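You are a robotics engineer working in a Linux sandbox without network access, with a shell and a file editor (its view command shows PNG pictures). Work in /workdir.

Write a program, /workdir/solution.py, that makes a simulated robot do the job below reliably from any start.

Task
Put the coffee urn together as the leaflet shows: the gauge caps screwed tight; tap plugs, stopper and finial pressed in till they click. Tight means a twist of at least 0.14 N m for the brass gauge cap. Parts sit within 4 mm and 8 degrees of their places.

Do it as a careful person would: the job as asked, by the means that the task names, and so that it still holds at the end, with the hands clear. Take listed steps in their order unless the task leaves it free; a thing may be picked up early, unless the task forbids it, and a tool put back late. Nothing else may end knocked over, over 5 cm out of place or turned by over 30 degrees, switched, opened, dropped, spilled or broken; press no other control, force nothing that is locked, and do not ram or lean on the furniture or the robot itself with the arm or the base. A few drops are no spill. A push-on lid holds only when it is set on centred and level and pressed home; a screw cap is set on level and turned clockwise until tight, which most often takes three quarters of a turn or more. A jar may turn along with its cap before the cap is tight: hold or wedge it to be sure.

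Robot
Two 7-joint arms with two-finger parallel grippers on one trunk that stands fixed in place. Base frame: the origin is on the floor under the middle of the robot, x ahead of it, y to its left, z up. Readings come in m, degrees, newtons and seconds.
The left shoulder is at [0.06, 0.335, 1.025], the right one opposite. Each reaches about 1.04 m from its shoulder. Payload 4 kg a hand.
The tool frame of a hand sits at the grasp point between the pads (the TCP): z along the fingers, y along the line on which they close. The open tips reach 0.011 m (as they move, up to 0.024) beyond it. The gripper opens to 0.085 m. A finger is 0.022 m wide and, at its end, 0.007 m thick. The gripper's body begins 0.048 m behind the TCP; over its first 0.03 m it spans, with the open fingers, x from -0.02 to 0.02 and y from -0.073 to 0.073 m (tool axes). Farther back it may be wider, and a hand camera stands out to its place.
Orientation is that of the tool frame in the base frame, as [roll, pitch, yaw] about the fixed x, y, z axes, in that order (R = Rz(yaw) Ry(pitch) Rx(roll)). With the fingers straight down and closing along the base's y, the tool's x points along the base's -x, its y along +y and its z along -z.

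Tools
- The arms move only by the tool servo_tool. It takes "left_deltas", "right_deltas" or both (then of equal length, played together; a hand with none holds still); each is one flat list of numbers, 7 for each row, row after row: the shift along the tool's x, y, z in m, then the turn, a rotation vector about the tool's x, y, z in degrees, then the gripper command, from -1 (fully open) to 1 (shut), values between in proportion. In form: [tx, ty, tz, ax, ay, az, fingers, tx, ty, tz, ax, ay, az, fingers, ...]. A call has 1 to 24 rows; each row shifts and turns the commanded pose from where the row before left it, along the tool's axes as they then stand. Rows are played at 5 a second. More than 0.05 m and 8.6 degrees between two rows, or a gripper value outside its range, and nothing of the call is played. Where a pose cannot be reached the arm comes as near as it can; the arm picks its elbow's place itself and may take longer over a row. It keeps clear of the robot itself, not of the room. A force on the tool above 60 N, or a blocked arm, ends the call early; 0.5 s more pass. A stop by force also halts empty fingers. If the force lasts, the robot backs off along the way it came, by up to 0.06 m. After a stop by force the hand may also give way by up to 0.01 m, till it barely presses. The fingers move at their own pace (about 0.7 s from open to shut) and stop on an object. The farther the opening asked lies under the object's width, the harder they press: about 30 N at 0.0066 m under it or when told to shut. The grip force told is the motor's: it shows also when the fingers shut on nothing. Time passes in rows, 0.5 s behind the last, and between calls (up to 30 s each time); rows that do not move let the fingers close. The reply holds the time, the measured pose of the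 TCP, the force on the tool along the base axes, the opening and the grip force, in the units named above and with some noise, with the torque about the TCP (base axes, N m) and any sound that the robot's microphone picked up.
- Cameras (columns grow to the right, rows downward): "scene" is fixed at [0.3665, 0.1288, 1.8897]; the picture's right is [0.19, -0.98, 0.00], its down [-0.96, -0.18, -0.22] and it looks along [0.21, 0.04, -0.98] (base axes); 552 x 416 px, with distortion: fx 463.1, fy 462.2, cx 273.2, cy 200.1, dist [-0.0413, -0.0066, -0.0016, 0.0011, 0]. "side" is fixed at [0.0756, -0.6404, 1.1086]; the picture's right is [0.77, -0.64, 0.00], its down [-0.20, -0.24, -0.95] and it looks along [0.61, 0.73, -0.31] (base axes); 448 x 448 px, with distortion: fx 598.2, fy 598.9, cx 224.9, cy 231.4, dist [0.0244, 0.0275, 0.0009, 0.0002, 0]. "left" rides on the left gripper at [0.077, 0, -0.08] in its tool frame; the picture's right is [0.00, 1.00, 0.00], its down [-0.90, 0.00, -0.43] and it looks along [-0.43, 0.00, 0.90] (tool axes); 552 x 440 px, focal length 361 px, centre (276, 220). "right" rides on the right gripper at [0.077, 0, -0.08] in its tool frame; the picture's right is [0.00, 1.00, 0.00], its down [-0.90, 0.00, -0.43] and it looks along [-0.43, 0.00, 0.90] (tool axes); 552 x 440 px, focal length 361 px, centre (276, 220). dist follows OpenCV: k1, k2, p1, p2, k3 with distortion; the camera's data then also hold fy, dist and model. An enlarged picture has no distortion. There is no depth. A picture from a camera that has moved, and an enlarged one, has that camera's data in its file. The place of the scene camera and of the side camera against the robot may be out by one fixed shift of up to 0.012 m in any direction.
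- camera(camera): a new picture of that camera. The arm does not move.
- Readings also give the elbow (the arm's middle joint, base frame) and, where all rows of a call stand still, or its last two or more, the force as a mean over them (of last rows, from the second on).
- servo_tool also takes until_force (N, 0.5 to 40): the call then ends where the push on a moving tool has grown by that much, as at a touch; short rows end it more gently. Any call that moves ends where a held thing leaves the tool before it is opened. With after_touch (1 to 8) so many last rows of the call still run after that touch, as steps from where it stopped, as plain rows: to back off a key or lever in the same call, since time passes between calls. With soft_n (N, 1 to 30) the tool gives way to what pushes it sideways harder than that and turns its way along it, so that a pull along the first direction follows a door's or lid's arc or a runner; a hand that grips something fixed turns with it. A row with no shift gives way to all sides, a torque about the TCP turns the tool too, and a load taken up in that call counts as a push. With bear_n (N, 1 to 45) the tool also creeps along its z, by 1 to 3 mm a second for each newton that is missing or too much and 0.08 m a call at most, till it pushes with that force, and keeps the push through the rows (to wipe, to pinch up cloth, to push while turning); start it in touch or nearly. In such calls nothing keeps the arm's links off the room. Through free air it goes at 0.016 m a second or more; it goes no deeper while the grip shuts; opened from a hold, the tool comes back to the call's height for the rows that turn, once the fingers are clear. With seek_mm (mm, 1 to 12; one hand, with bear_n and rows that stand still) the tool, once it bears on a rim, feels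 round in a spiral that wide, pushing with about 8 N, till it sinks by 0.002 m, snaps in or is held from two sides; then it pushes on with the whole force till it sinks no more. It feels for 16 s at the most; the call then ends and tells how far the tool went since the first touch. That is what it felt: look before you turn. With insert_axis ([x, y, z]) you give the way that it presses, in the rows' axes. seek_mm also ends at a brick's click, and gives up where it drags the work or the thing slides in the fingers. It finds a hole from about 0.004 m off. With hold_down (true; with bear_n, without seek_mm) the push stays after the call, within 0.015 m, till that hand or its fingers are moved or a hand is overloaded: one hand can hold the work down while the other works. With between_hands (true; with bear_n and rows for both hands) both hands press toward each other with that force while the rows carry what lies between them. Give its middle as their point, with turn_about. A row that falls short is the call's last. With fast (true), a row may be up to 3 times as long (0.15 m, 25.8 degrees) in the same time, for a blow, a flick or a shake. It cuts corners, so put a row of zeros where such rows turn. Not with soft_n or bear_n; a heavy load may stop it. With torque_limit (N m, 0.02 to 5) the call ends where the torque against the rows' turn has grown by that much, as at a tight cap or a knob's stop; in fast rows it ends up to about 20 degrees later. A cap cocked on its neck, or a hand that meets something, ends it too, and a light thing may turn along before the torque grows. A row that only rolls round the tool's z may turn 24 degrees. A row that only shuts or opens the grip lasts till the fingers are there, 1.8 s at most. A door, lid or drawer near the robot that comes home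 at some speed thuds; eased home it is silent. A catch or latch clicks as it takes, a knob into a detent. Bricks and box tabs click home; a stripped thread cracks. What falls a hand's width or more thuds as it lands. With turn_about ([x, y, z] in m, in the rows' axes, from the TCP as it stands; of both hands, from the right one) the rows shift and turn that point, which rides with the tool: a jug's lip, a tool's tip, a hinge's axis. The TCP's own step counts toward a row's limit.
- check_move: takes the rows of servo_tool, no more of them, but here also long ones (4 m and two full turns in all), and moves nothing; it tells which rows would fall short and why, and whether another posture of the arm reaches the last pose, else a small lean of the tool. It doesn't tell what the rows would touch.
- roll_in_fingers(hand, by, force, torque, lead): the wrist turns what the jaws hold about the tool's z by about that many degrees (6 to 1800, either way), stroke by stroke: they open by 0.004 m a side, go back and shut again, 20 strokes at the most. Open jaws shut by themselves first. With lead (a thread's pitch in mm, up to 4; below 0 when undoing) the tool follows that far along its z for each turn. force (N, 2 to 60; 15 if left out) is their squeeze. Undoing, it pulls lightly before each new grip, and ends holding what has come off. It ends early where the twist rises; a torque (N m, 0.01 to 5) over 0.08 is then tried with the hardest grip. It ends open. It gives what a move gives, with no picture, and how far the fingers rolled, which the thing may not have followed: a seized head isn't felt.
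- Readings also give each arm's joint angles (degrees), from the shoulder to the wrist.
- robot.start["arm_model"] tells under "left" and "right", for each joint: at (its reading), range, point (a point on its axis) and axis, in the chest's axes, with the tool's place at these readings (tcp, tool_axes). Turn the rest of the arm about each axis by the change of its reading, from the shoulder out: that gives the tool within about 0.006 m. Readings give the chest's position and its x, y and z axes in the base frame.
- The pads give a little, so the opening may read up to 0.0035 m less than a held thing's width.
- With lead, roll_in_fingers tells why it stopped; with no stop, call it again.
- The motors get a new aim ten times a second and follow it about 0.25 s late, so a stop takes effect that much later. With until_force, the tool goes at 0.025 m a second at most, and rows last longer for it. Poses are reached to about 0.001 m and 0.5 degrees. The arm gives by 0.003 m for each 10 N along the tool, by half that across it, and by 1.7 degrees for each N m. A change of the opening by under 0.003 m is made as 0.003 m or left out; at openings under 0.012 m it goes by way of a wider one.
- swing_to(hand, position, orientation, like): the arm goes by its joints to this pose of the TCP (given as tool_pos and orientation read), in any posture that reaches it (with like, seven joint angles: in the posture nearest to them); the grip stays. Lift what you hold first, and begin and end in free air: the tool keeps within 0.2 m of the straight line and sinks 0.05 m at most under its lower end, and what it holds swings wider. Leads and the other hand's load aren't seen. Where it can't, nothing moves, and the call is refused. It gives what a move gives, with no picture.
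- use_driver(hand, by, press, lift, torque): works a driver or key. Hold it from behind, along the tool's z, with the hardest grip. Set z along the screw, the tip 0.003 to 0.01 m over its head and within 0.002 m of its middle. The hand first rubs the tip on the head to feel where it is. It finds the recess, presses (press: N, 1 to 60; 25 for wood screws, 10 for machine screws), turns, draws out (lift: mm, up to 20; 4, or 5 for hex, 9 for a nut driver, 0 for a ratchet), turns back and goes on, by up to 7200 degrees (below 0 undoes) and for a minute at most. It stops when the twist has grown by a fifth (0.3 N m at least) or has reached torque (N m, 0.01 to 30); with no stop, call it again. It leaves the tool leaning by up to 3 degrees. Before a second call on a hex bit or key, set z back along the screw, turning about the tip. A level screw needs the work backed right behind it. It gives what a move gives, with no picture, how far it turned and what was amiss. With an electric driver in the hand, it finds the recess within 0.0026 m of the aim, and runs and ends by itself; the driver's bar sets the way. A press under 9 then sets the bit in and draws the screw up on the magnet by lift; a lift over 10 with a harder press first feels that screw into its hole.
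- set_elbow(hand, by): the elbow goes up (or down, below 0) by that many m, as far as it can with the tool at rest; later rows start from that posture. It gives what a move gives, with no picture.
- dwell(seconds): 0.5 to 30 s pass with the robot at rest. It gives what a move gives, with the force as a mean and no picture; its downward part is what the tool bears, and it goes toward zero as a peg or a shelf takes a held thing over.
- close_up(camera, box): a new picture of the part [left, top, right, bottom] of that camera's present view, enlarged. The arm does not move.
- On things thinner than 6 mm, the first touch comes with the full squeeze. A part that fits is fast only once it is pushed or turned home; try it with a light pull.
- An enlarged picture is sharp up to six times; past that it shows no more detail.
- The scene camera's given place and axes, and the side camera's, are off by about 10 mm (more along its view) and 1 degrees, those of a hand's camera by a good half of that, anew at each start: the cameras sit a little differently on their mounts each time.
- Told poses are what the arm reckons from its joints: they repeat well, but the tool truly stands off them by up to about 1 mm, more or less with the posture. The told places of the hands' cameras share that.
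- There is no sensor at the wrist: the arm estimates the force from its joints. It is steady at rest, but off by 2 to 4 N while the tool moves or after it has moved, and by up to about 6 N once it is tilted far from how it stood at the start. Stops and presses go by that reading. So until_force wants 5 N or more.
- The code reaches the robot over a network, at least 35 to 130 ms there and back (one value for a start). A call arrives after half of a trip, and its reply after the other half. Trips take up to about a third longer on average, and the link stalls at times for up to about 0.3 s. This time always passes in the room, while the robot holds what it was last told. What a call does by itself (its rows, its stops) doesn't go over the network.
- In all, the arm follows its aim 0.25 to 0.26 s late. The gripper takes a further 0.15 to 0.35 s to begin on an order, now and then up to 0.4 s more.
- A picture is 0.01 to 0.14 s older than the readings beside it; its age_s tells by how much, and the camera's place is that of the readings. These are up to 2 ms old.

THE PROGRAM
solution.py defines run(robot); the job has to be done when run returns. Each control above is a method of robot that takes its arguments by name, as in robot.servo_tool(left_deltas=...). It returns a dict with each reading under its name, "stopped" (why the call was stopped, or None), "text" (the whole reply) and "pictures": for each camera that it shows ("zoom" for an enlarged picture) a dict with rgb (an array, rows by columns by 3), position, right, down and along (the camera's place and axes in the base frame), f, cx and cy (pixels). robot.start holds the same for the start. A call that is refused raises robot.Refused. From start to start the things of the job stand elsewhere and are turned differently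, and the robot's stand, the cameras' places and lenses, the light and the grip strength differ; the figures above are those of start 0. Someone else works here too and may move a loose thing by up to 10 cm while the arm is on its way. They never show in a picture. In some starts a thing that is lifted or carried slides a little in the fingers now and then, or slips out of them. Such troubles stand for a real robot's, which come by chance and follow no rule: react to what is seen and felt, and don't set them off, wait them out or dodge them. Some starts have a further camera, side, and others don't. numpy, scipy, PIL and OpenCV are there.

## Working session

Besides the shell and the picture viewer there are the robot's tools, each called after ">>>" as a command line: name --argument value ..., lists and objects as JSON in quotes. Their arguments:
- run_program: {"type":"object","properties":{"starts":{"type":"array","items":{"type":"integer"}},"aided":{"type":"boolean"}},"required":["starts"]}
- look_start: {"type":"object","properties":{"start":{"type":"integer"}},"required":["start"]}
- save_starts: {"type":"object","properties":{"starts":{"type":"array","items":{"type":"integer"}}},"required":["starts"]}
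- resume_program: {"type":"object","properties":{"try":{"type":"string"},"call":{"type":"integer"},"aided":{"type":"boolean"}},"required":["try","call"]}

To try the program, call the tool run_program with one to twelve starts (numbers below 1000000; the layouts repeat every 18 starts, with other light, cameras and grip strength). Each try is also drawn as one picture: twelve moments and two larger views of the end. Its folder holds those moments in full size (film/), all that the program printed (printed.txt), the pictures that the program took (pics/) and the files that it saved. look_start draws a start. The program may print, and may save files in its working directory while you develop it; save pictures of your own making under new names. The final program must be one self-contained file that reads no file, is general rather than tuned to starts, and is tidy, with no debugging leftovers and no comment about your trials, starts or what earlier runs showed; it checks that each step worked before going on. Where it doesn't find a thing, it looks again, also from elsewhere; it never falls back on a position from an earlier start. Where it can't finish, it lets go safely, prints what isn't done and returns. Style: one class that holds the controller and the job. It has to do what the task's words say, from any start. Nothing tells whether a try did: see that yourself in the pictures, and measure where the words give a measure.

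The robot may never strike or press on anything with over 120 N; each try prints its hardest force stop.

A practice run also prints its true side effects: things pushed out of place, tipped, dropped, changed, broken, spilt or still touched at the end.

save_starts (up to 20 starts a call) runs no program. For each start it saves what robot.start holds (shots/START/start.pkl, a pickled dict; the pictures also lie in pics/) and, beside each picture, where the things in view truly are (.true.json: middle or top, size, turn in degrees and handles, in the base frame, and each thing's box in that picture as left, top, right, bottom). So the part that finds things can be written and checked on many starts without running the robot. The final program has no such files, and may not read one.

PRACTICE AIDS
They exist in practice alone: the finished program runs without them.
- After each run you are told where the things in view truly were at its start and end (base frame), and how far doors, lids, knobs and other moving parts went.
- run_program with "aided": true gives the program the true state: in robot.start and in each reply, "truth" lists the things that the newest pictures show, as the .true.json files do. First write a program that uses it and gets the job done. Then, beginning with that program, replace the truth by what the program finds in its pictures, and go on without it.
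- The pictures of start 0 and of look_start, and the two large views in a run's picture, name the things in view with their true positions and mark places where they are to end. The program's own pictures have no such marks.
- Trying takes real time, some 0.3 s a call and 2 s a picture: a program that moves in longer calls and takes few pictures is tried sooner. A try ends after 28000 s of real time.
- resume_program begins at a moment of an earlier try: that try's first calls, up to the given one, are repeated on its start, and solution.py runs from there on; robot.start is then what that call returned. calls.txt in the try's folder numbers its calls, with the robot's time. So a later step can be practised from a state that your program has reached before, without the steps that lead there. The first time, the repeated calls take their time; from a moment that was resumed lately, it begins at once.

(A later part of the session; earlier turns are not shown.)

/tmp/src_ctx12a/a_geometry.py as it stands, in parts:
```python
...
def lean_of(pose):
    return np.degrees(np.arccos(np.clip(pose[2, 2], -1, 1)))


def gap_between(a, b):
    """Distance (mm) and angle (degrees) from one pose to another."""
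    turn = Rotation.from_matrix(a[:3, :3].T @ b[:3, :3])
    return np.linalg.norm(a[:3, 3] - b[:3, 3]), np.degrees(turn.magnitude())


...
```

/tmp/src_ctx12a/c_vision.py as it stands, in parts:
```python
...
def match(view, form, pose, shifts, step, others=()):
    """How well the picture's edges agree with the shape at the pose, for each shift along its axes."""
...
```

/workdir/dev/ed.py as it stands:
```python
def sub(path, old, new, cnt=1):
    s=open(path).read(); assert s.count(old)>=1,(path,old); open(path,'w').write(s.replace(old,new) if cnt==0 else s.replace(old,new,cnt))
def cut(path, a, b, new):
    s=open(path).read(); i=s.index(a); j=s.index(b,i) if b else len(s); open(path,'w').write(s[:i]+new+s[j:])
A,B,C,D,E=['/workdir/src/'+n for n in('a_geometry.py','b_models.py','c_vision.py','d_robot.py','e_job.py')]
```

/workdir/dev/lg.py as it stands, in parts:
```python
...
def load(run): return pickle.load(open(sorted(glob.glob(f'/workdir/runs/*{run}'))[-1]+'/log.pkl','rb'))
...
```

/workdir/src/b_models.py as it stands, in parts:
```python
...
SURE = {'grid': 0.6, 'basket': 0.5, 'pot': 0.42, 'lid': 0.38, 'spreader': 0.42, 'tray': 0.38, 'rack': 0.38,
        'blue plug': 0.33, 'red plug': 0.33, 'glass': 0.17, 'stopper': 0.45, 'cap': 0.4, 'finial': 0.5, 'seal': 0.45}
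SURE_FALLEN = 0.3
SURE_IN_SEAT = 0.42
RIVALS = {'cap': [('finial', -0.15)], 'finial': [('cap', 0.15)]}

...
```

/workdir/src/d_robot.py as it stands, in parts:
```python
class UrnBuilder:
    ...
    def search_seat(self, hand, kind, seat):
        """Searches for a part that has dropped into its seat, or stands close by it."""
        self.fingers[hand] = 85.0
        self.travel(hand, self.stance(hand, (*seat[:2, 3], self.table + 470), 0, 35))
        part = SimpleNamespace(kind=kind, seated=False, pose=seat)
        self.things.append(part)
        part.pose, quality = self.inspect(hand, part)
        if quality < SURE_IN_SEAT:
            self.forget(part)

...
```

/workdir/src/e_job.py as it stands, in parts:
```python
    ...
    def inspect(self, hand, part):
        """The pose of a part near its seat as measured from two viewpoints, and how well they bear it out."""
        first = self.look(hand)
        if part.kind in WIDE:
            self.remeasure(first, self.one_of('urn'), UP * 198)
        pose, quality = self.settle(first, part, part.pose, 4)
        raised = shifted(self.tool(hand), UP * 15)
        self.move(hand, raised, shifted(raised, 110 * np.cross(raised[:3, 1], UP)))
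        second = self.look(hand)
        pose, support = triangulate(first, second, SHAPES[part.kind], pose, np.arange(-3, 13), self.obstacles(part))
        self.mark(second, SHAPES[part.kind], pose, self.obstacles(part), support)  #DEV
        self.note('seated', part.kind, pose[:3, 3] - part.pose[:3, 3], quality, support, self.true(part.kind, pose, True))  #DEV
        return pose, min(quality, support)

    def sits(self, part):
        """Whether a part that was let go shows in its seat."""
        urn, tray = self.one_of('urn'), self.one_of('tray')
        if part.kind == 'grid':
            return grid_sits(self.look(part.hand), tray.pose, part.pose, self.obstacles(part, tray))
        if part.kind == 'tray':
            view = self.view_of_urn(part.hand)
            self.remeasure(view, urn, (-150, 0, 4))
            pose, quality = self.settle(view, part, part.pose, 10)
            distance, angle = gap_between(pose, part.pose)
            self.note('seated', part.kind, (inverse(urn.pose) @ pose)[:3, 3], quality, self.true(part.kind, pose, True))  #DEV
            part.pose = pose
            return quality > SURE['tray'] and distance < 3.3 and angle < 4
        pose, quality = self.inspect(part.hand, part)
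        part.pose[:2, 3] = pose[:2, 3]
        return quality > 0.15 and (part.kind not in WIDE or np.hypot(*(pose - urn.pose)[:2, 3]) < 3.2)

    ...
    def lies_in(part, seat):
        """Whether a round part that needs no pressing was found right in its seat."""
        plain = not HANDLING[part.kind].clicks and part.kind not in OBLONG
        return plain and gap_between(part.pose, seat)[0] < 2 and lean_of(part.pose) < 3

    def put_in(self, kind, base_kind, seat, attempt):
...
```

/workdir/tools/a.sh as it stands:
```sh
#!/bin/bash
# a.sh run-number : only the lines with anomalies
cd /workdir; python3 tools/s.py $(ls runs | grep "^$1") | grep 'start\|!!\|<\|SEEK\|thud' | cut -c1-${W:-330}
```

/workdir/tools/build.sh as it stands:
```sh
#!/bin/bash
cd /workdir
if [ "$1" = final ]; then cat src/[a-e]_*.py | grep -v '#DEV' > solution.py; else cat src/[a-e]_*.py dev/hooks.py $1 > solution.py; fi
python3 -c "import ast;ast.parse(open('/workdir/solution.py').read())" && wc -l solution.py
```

```bash
cd /workdir && cat > /tmp/e4.py <<'EOF'
exec(open('/workdir/dev/ed.py').read())
sub(B, "SURE_IN_SEAT = 0.42\n", "SURE_SEATED = 0.22\n")
sub(D, "if quality < SURE_IN_SEAT:", "if quality < max(SURE[kind], 1.25 * SURE_SEATED):")
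sub(E, "return pose, min(quality, support)", "return pose, (quality + support) / 2")
sub(E, "return quality > 0.15 and (part.kind", "return quality > SURE_SEATED and (part.kind")
sub(E, """        return plain and gap_between(part.pose, seat)[0] < 2 and lean_of(part.pose) < 3
""", """        x, y, z = (part.pose - seat)[:3, 3]
        return plain and np.hypot(x, y) < 2.2 and abs(z) < 3.5 and lean_of(part.pose) < 3
""")
EOF
python3 /tmp/e4.py; grep -B4 "seated lid" runs/059_start145/out.txt | grep pic; grep -B4 "seated lid" runs/056_start131/out.txt | grep pic;  python3 tools/s.py 059_start145 | grep -E " (lid|finial) " | cut -c1-200; python3 tools/s.py 056_start131 | grep -E " (lid|finial) "| cut -c1-200; tools/a.sh 066 | grep -v 165 | cut -c1-260
```

```text
   pic 150 #528
   pic 151 #530
   pic 140 #482
   pic 141 #484
p146 lid r c1 T35 b0.58 g0.61 g0.64 g0.63 h4.8 SEEK h-0.9 S[0 -2.3 0.8] 0.26 0.40
p153 finial r c2 T45 b0.81 g0.80 g0.69 B0.65 g0.69 B0.66 h1.4 *snap S[-0.3 0.2 0.2] 0.82 0.65 !! The coffee urn is put together.
p136 lid r c2 T45 b0.53 g0.56 g0.60t2 g0.58 h2.0 S[-0.7 0.3 2.5] 0.47 0.54
p143 finial r c2 T45 b0.81 g0.81 g0.68[0.8 -1.2 -2.3]t2 B0.54 g0.64[0.2 -0.6 -2.9] B0.57 h3.1 *snap S[-1.3 0.1 2.2] 0.82 0.67 !! The coffee urn is put together.
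066_start162 B0.69
p131 spreader l c8 T20 b0.61 g0.61 <slid [-0.2 0.1 -8.4] 0.19> g0.73 B0.68 g0.78 B0.73 h1.5 B0.73 S[-0.2 0.3 0.9] 0.45 0.72
p145 finial r c1 T35 b0.80 g0.76 g0.67 B0.64 g0.67 B0.65 h1.1 *snap S[0.4 0.4 1.2] 0.85 0.62 !! The coffee urn is put together.
066_start164 B0.67
p74 seal r c13 T30 b0.87 g0.81 g0.70 B0.69 g0.74 B0.71 h0.0 <! 18.00> !! Trying again: the seal got stuck on the end of the glass. <! set down 0.00 30.23> !! Trying again: the seal has to be taken anew. <gone pot 0.00>
p120 cap r c1 T25 b0.75 g0.69 g0.71 B0.73 g0.69 B0.76 h12.0 SEEK h-0.3 S[0 0.2 1.9] 0.72 0.67 B0.80 r920.0 r143.0
p164 finial r c1 T35 b0.77 g0.81 g0.78 B0.55 g0.76 B0.58 h1.9 *snap S[1.1 1.0 1.2] 0.79 0.67 !! The coffee urn is put together.
p68 glass r c8 T35 b0.67 g0.57 g0.54 B0.63 g0.54 B0.64 h-0.8 S[2.1 -0.4 3.0] 0.53 0.13 !! Trying again: the glass does not sit as it should. S[-0.5 -0.3 -0.1] 0.57 0.35
p83 glass r c13 T35 b0.33 !! Trying again: the fingers did not get round the glass. S[-0.7 -0.6 -0.1] 0.52 0.32 <gone pot 0.00>
p97 glass r c13 T35 b0.37 !! Trying again: the fingers did not get round the glass. S[-0.7 0.1 -3.1] 0.54 0.32
p110 glass r c16 T35 b0.27 !! Trying again: the fingers did not get round the glass. S[-0.5 0 1.9] 0.53 0.30
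p130 glass l c20 T35 b0.25 !! Trying again: the fingers did not get round the glass. S[-0.5 -0.3 -2.0] 0.53 0.34
p151 glass l c20 T35 b0.35 !! Trying again: the fingers did not get round the glass. S[-0.7 0.2 -1.1] 0.48 0.25
p164 glass r c23 T45 b0.21 !! Trying again: the fingers did not get round the glass. S[-0.2 -0.6 -2.0] 0.53 0.30
p175 glass l c26 T35 <! lean 10.04 final True w 12 world 25.55> b0.33 !! Trying again: the fingers did not get round the glass. S[-0.3 -0.5 -1.0] 0.53 0.33
p185 glass l c19 T35 b0.07 !! Trying again: the glass is not where it was.
p187 glass l c14 T35 b0.21 !! Trying again: the fingers did not get round the glass. S[-0.5 -0.2 1.9] 0.58 0.33
p207 glass r c29 T35 b0.22 !! Trying again: the fingers did not get round the glass. S[-0.6 -0.3 0.9] 0.55 0.34
p228 glass r c30 T35 b0.28 !! Trying again: the fingers did not get round the glass. S[0 -0.1 1.0] 0.52 0.24
p238 glass l c35 T35 b0.19 !! Trying again: the fingers did not get round the glass. S[-0.7 -0.4 1.0] 0.54 0.29
p248 glass r c40 T45 b0.07 !! Trying again: the glass is not where it was. <gone glass 0.01>
p260 glass r c44 T35 b0.11 !! Trying again: the fingers did not get round the glass. S[-0.5 0 -2.0] 0.53 0.27
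p272 glass r c44 T35 b0.17 !! Trying again: the fingers did not get round the glass. S[-0.5 -0.1 3.0] 0.50 0.27
p292 glass r c34 T35 b0.25 !! Trying again: the fingers did not get round the glass. S[1.0 -0.1 -1.0] 0.52 0.29
p311 glass l c35 T35 b0.24 !! Trying again: the fingers did not get round the glass. S[-0.3 -0.4 0] 0.53 0.34
p323 glass r c37 T35 b0.18 !! Trying again: the fingers did not get round the glass. S[-0.2 -0.2 2.0] 0.54 0.31
p335 glass l c41 T35 <! lean 10.22 final True w 12 world 25.55> b0.37 !! Stopped: the fingers did not get round the glass. Not done: glass, seal, seal, cap, cap, stopper, pot, basket,
066_start166 B0.67
p52 red plug r c4 T45 b0.51 g0.54 g0.46 B0.66 g0.43 B0.62 h15.5 SEEK h5.3 *snap S[0.2 0.7 -1.0] 0.70 0.67
p133 lid r c1 T35 b0.00 !! Trying again: the lid is not where it was.
p143 finial r c2 T35 b0.84 g0.71 g0.68 B0.60 g0.66 B0.60 h2.4 *snap S[1.7 0.6 -0.2] 0.81 0.62 !! The coffee urn is put together.
066_start167 B0.69
p82 seal r c10 T22 b0.85 g0.65 g0.65 B0.73 g0.63 B0.72 h0.0 <! 18.00> !! Trying again: the seal got stuck on the end of the glass. <! set down 0.00 21.83> !! Trying again: the seal has to be taken anew.
p126 pot l c4 T30 b0.61 g0.51 g0.50 g0.52 h91.2 SEEK h-1.2 B0.72 S[0.1 0.9 -0.2] 0.63 0.64
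p140 spreader l c8 T20 b0.55 g0.61 <#494 the held thing left the tool> !! Trying again: the left hand did not get where it should: stopped in row 6 (left hand): the held thing left the !! Trying again: the spreader has slipped out of the fingers.
p162 finial r c1 T35 b0.80 g0.72 g0.60 B0.72 g0.57 B0.71 h1.6 *snap S[0.4 0.1 -0.8] 0.85 0.73 !! The coffee urn is put together.
066_start168 B0.69
p32 tray l c11 T0 b0.00 !! Trying again: the tray is not where it was. B0.68
p37 tray l c12 T0 b0.67 g0.62 <slid [0.9 0.6 -1.8] 0.53> g0.72 g0.69 h-0.6 B0.68 S[-150.7 -0.1 4.9] 0.73
p43 grid l c15 T50 b0.59 g0.92 <slid [-0.4 0.1 2.1] 0.23> g0.91 B0.71 g0.90 B0.72 h1.1
p136 lid r c1 T35 b0.48 g0.61 g0.59 g0.59 h4.9 SEEK h0.7 S[0 -2.0 0.6] 0.65 0.69
p143 finial r c1 T35 b0.76 g0.72 g0.69 B0.59 g0.63 B0.60 h2.1 *snap S[-0.6 0.3 0] 0.85 0.59 !! The coffee urn is put together.
066_start169 B0.68
p124 spreader l c8 T20 b0.64 g0.66 <#442 the held thing left the tool> !! Trying again: the left hand did not get where it should: stopped in row 8 (left hand): the held thing left the !! Trying again: the spreader has slipped out of the fingers.
p139 lid r c1 T35 b0.50 g0.53 g0.58 g0.59 h3.3 SEEK h-1.4 S[-2.2 -0.4 -0.5] 0.66 0.64
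p146 finial r c2 T35 b0.77 g0.71 g0.66 B0.58 g0.72 B0.61 h1.1 *snap S[1.3 0 0] 0.80 0.58 !! The coffee urn is put together.
066_start170 B0.67
p33 tray l c10 T0 b0.70 g0.55 <#79 the held thing left the tool> !! Trying again: the left hand did not get where it should: stopped in row 8 (left hand): the held thing left the !! Trying again: the tray has slipped out of the fingers. B0.68 S[-0.9 3.5 1.4] 0
p51 tray r c5 T0 <! lean 13.83 final True w 3 world 13.83> b0.46 g0.59 g0.67 g0.62 <slid [0.0 0.3 -6.5] 1.26> h1.0 B0.68 S[-150.5 0.2 4.3] 0.70
p98 seal r c10 T22 b0.78 <#297 the held thing left the tool> g0.73 g0.63 B0.67 g0.66 B0.68 h0.0 S[0.1 -0.2 0] 0.78 0.74
p129 pot l c4 T30 b0.67 g0.59 g0.57 g0.58 h92.4 SEEK h-0.3 B0.71 S[0.9 0.2 0.1] 0.66 0.65
p136 basket l c1 T30 b0.77 g0.69 <slid [0.5 -4.6 -2.1] 3.48> g0.73 g0.73 h0.1 B0.65 S[-0.5 -0.6 0] 0.74 0.73
p143 spreader l c8 T20 b0.28 g0.42 <slid [-2.7 -0.0 -0.0] 0.16> g0.69 B0.73 g0.75 B0.75 h1.1 B0.74 S[-0.5 0.5 1.0] 0.52 0.64
p157 finial r c1 T35 b0.76 g0.71 g0.75 B0.70 g0.72 B0.70 h1.4 *snap S[-0.6 -0.2 2.2] 0.81 0.69 !! The coffee urn is put together.
```

```bash
cd /workdir && python3 tools/pv.py 059_start145 149:152 c=3 s=0.9; grep -A12 "height 4.8" runs/059_start145/out.txt | cut -c1-220 | tail -14
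```

```text
   height 4.82 
#524 t=922 rbear [711.9 103.5 998.9]  F[-3.9 2.5 6.4] w=24.8 g=36.2 j=[20,48,-31,61,36,42,-21] ['the right tool went since the first touch: [0.0006,-0.0017,-0.0051]']
#525 t=923 r [712.2 103.3 999.0] e[0.3 -0.2 0.6][0.1 -0.2 0.0] F[-1.9 4.1 5.2] w=24.8 g=36.5 j=[22,48,-30,57,36,46,-24] 
   height -0.88 
#526 t=924 r [712.1 103.4 999.0]  F[-1.8 1.1 -1.3] w=31.5 g=0.1 j=[22,48,-30,57,36,46,-24] 
#527 t=926 r [714.1 99.1 1032.8] e[2.0 -4.3 -8.2][-0.6 0.8 -0.5] F[-1.1 0.9 -2.4] w=31.5 g=0.1 j=[22,48,-31,51,34,52,-20] 
   pic 150 #528
#529 t=929 r [618.0 44.4 1047.8] e[-0.6 -0.1 0.0][0.0 -0.1 -0.0] F[-1.0 -0.3 -1.6] w=31.5 g=0.1 j=[17,31,-31,79,32,42,-27] 
   pic 151 #530
   seated lid [-0.0 -2.3 0.8] 0.26 0.40 
#532 t=932 r [571.9 -165.6 1108.0] e[0.6 0.1 -0.2][0.1 0.1 0.1] F[-2.7 0.6 -1.1] w=85.1 g=0.0 j=[5,13,-25,89,24,54,-38] 
   pic 152 #533
   pick finial right 1.57 37.50 30.00 135.00
```

View /workdir/v/a.png

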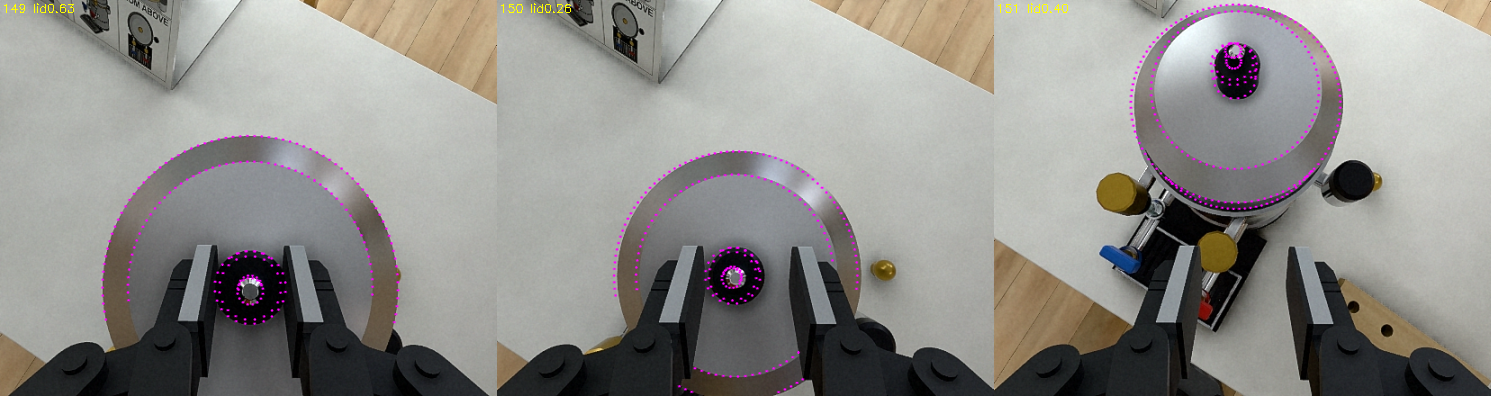

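```bash
cd /workdir && python3 - <<'EOF'
import glob,re,pickle,numpy as np
from types import SimpleNamespace
out=[]
for d in sorted(glob.glob('runs/059*')+glob.glob('runs/066*')+glob.glob('runs/061*')):
    ds=pickle.load(open(d+'/log.pkl','rb')); pos={}
    for l in open(d+'/out.txt'):
        m=re.match(r'#(\d+) t=\d+ ([lr])\w* \[(.*?)\]',l)
        if m: pos[int(m[1])]=(m[2],np.array(m[3].split(),float))
    for v in ds:
        p=pos.get(v['n']-1)
        if p and p[0]==v['hand'][0]: out.append((np.linalg.norm(v['tool'][:3,3]-p[1]),d[5:],v['index']))
a=np.array([o[0] for o in out]); print(len(a),np.percentile(a,[50,90,97,99,100]),[(t,(a>t).mean()) for t in (.3,.5,.8,1.2)])
print([(round(o[0],1),)+o[1:] for o in sorted(out)[-14:]])
EOF
```

```text
2880 [2.84217094e-14 1.60777468e-13 2.27817332e-13 2.54211497e-13
 2.60489270e-13] [(0.3, np.float64(0.0)), (0.5, np.float64(0.0)), (0.8, np.float64(0.0)), (1.2, np.float64(0.0))]
[(np.float64(0.0), '066_start165', 263), (np.float64(0.0), '066_start167', 165), (np.float64(0.0), '059_start144', 112), (np.float64(0.0), '059_start145', 85), (np.float64(0.0), '059_start147', 17), (np.float64(0.0), '059_start147', 113), (np.float64(0.0), '061_start155', 176), (np.float64(0.0), '061_start161', 42), (np.float64(0.0), '061_start161', 112), (np.float64(0.0), '066_start167', 17), (np.float64(0.0), '059_start145', 131), (np.float64(0.0), '061_start155', 413), (np.float64(0.0), '061_start159', 121), (np.float64(0.0), '061_start160', 5)]
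```

```bash
cd /workdir && ls runs/059_start145/pics | sed -n 1,8p; ls runs/059_start145/pics | wc -l; cat runs/059_start145/pics/$(ls runs/059_start145/pics | grep json | sed -n 20p); echo; cat start0/pics/000_left.json
```

```text
000_left.json
000_left.png
000_right.json
000_right.png
000_scene.json
000_scene.png
000_side.json
000_side.png
326
{"position": [0.6102, 0.1242, 1.1378], "right": [-0.2366, -0.9716, 0.0014], "down": [-0.9491, 0.2308, -0.2143], "along": [0.208, -0.052, -0.9768], "f": 361.1, "cx": 276.0, "cy": 220.0, "age_s": 0.089}
{"position": [0.3622, 0.1331, 1.1234], "right": [0.0028, 1.0, 0.0006], "down": [0.9032, -0.0028, 0.4291], "along": [0.4291, -0.0006, -0.9032], "f": 361.1, "cx": 276.0, "cy": 220.0, "age_s": 0.088}
```

```bash
cd /workdir && ls runs/059_start145/pics | sed -n 9,16p; python3 - <<'EOF'
import glob,re,pickle,json,numpy as np
from types import SimpleNamespace
from scipy.spatial.transform import Rotation
out=[]
def cam(j):
    T=np.eye(4); u,_,v=np.linalg.svd(np.array([j['right'],j['down'],j['along']]).T); T[:3,:3]=u@v; T[:3,3]=1000*np.array(j['position']); return T
for d in sorted(glob.glob('runs/059*')+glob.glob('runs/066*')+glob.glob('runs/061*')):
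    ds=pickle.load(open(d+'/log.pkl','rb'))
    fs=[f for f in sorted(glob.glob(d+'/pics/*.json')) if '/000_' not in f]
    if len(fs)!=len(ds): print(d,len(fs),len(ds)); continue
    M={h:[] for h in('left','right')}
    for v,f in zip(ds,fs):
        if v['f']<400: M[v['hand']].append((np.linalg.inv(v['tool'])@cam(json.load(open(f))),v['index']))
    for h,ms in M.items():
        m0=np.median([m[:3,3] for m,_ in ms],0); R0=Rotation.from_matrix([m[:3,:3] for m,_ in ms]).mean()
        for m,i in ms: out.append((np.linalg.norm(m[:3,3]-m0),np.degrees((R0.inv()*Rotation.from_matrix(m[:3,:3])).magnitude()),d[5:],i))
a=np.array([o[:2] for o in out]); print(len(a),np.percentile(a,[50,90,97,99,100],axis=0).T.round(2),[(t,(a[:,0]>t).mean().round(3)) for t in (.3,.5,.8,1.2)])
print([(round(float(o[0]),1),round(float(o[1]),2))+o[2:] for o in sorted(out)[-14:]])
EOF
```

```text
009_left.json
009_left.png
013_left.json
013_left.png
017_left.json
017_left.png
020_left.json
020_left.png
2893 [[3.3000e-01 7.2000e-01 2.7480e+02 4.0220e+02 6.6496e+02]
 [6.0000e-02 1.3000e-01 1.8210e+01 4.6690e+01 8.0040e+01]] [(0.3, np.float64(0.567)), (0.5, np.float64(0.212)), (0.8, np.float64(0.091)), (1.2, np.float64(0.076))]
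[(476.8, 54.65, '061_start155', 256), (477.6, 54.87, '061_start155', 237), (480.8, 64.55, '061_start155', 248), (491.5, 15.72, '061_start155', 67), (492.4, 38.32, '061_start155', 139), (508.3, 22.22, '061_start155', 83), (544.8, 6.44, '061_start155', 130), (545.0, 6.64, '061_start155', 115), (612.9, 8.95, '061_start155', 123), (635.7, 46.68, '061_start155', 413), (637.8, 46.83, '061_start155', 218), (664.4, 54.49, '061_start155', 210), (664.8, 55.21, '061_start155', 405), (665.0, 7.55, '061_start155', 124)]
```

```bash
cd /workdir && cat > dev/o2.py <<'EOF'
import glob,re,pickle,json,numpy as np,os
from types import SimpleNamespace
from scipy.spatial.transform import Rotation
np.set_printoptions(suppress=True,precision=2)
out=[]; vec=[]
def cam(j):
    T=np.eye(4); u,_,v=np.linalg.svd(np.array([j['right'],j['down'],j['along']]).T); T[:3,:3]=u@v; T[:3,3]=1000*np.array(j['position']); return T
for d in sorted(glob.glob('runs/059*')+glob.glob('runs/066*')+glob.glob('runs/061*')):
    ds=pickle.load(open(d+'/log.pkl','rb'))
    fs=sorted([f for f in glob.glob(d+'/pics/*.json') if '/000_' not in f],key=lambda f:int(os.path.basename(f).split('_')[0]))
    M={h:[] for h in('left','right')}
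    for v,f in zip(ds,fs):
        if v['f']<400: M[v['hand']].append((np.linalg.inv(v['tool'])@cam(json.load(open(f))),v['index'],v['tool']))
    for h,ms in M.items():
        m0=np.eye(4); m0[:3,3]=np.median([m[:3,3] for m,*_ in ms],0); m0[:3,:3]=Rotation.from_matrix([m[:3,:3] for m,*_ in ms]).mean().as_matrix()
        for m,i,T in ms:
            e=m@np.linalg.inv(m0); out.append((np.linalg.norm(e[:3,3]),np.degrees(Rotation.from_matrix(e[:3,:3]).magnitude()),d[5:],i)); vec.append(np.r_[e[:3,3],Rotation.from_matrix(e[:3,:3]).as_rotvec(degrees=True)])
print(m0)
a=np.array([o[:2] for o in out]); print(len(a),np.percentile(a,[50,90,97,99,100],axis=0).T,[(t,float((a[:,0]>t).mean().round(3))) for t in (.3,.5,.8,1.2)])
print(np.median(np.abs(vec),0)*1.48)
print([(round(float(o[0]),1),round(float(o[1]),2))+o[2:] for o in sorted(out)[-14:]])
EOF
python3 dev/o2.py; python3 - <<'EOF'
import pickle
s=pickle.load(open(sorted(__import__('glob').glob('/workdir/shots/*/start.pkl'))[0],'rb'))
print({k:v for k,v in s.items() if k.startswith('left_')}); print({k:v for k,v in s['pictures']['left'].items() if k!='rgb'})
EOF
```

```text
[[  0.    -0.9   -0.43  76.38]
 [  1.    -0.     0.    -0.07]
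 [ -0.    -0.43   0.9  -79.48]
 [  0.     0.     0.     1.  ]]
2893 [[0.31 0.54 0.68 0.86 1.58]
 [0.06 0.09 0.12 0.14 0.22]] [(0.3, 0.52), (0.5, 0.138), (0.8, 0.015), (1.2, 0.001)]
[0.2  0.2  0.18 0.04 0.04 0.03]
[(1.0, 0.07, '066_start164', 0), (1.0, 0.13, '066_start165', 236), (1.0, 0.11, '061_start159', 122), (1.0, 0.06, '066_start165', 321), (1.1, 0.11, '066_start162', 0), (1.1, 0.11, '061_start160', 34), (1.1, 0.11, '066_start162', 17), (1.2, 0.18, '066_start162', 36), (1.2, 0.03, '061_start157', 78), (1.2, 0.07, '066_start165', 37), (1.2, 0.11, '066_start164', 118), (1.3, 0.04, '066_start165', 119), (1.3, 0.08, '061_start155', 107), (1.6, 0.08, '066_start169', 126)]
{'left_tool_pos': [0.4395, 0.1331, 1.0429], 'left_orientation': [179.9, 0.0, 179.9], 'left_wrist_force': [0.0, 0.0, 0.0], 'left_ft_torque': [0.0, 0.0, 0.0], 'left_width': 0.0853, 'left_gripper_force': 0.0, 'left_joint angles': [-3.0, 22.5, -44.3, 85.8, 16.0, 78.2, 137.7], 'left_elbow': [0.216, 0.345, 1.4152]}
{'position': array([0.3622, 0.1331, 1.1234]), 'right': array([2.8e-03, 1.0e+00, 6.0e-04]), 'down': array([ 0.9032, -0.0028,  0.4291]), 'along': array([ 4.291e-01, -6.000e-04, -9.032e-01]), 'f': 361.1, 'cx': 276.0, 'cy': 220.0, 'age_s': 0.088}
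```

```bash
cd /workdir && python3 tools/resume.py 066_start165 230 5 glass 70 2; tools/build.sh /tmp/r.py
```

```text
[('urn', True), ('grid', True), ('basket', False), ('pot', False), ('tray', True), ('lid', False), ('rack', False), ('blue plug', True), ('red plug', True), ('glass', True), ('stopper', False), ('cap', False), ('cap', False), ('finial', False), ('seal', False), ('seal', False), ('spreader', False), ('glass', False)] 5
1994 solution.py
```

>>> resume_program --try "066_start165" --call 227

```text
start 165: the program ran to its end; ended at 384 s after 35 calls; force stops 0; side effects: none; picture: runs/067_start165/film.png
truly, at the start (base frame, m): inner coffee pot middle [0.767, 0.283, 0.78], turned -97.0 degrees; brass filter basket middle [0.746, 0.465, 0.75], turned -83.0 degrees; water spreader middle [0.554, 0.45, 0.733], turned -66.0 degrees; domed urn lid middle [0.847, -0.133, 0.765], turned -87.0 degrees; urn drip tray middle [0.553, 0.281, 0.73], turned -93.0 degrees; black drip grid middle [0.645, 0.3, 0.734], turned -90.0 degrees; gauge glass middle [0.651, -0.047, 0.777], turned -89.0 degrees; orange gauge seal middle [0.56, -0.052, 0.724], turned -119.0 degrees; gauge glass middle [0.652, -0.094, 0.777], turned -89.0 degrees; orange gauge seal middle [0.519, -0.081, 0.724], turned -83.0 degrees; brass finial middle [0.712, -0.086, 0.738], turned -114.0 degrees; brass gauge cap middle [0.533, -0.16, 0.734], turned -80.0 degrees; blue tap plug middle [0.652, -0.144, 0.748], turned -89.0 degrees; brass gauge cap middle [0.653, -0.276, 0.734], turned -96.0 degrees; red tap plug middle [0.653, -0.2, 0.748], turned -89.0 degrees; black filler stopper middle [0.524, -0.211, 0.734], turned -90.0 degrees
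truly, at the end (base frame, m): inner coffee pot middle [0.801, 0.318, 0.78], turned -96.0 degrees; brass filter basket middle [0.746, 0.465, 0.75], turned -83.0 degrees; water spreader middle [0.554, 0.45, 0.733], turned -66.0 degrees; domed urn lid middle [0.847, -0.133, 0.765], turned -87.0 degrees; urn drip tray middle [0.566, 0.109, 0.734], turned -90.0 degrees; black drip grid middle [0.567, 0.109, 0.742], turned -90.0 degrees; gauge glass middle [0.623, 0.149, 0.875], turned -75.0 degrees; orange gauge seal middle [0.624, 0.149, 0.919], turned -135.0 degrees; gauge glass middle [0.623, 0.07, 0.875], turned -75.0 degrees; orange gauge seal middle [0.519, -0.081, 0.724], turned -83.0 degrees; brass finial middle [0.712, -0.086, 0.738], turned -114.0 degrees; brass gauge cap middle [0.533, -0.16, 0.734], turned -80.0 degrees; blue tap plug middle [0.567, 0.15, 0.831], turned -90.0 degrees; brass gauge cap middle [0.653, -0.276, 0.734], turned -96.0 degrees; red tap plug middle [0.567, 0.07, 0.831], turned -88.0 degrees; black filler stopper middle [0.524, -0.211, 0.734], turned -90.0 degrees
The coffee urn is put together.
spent {'check_move': (4, 1), 'servo_tool': (21, 14), 'camera': (8, 4), 'swing_to': (2, 1)} 24 cpu 4
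```

```bash
cd /workdir && python3 tools/s.py 067_start165 | cut -c1-300; tools/build.sh
```

```text
067_start165 <! lies in its seat>
p2 seal r c12 T30 b0.83 g0.76 g0.64 B0.67 g0.65 B0.70 h0.0 S[0.7 -0.6 0] 0.76 0.76 !! The coffee urn is put together.
1971 solution.py
```

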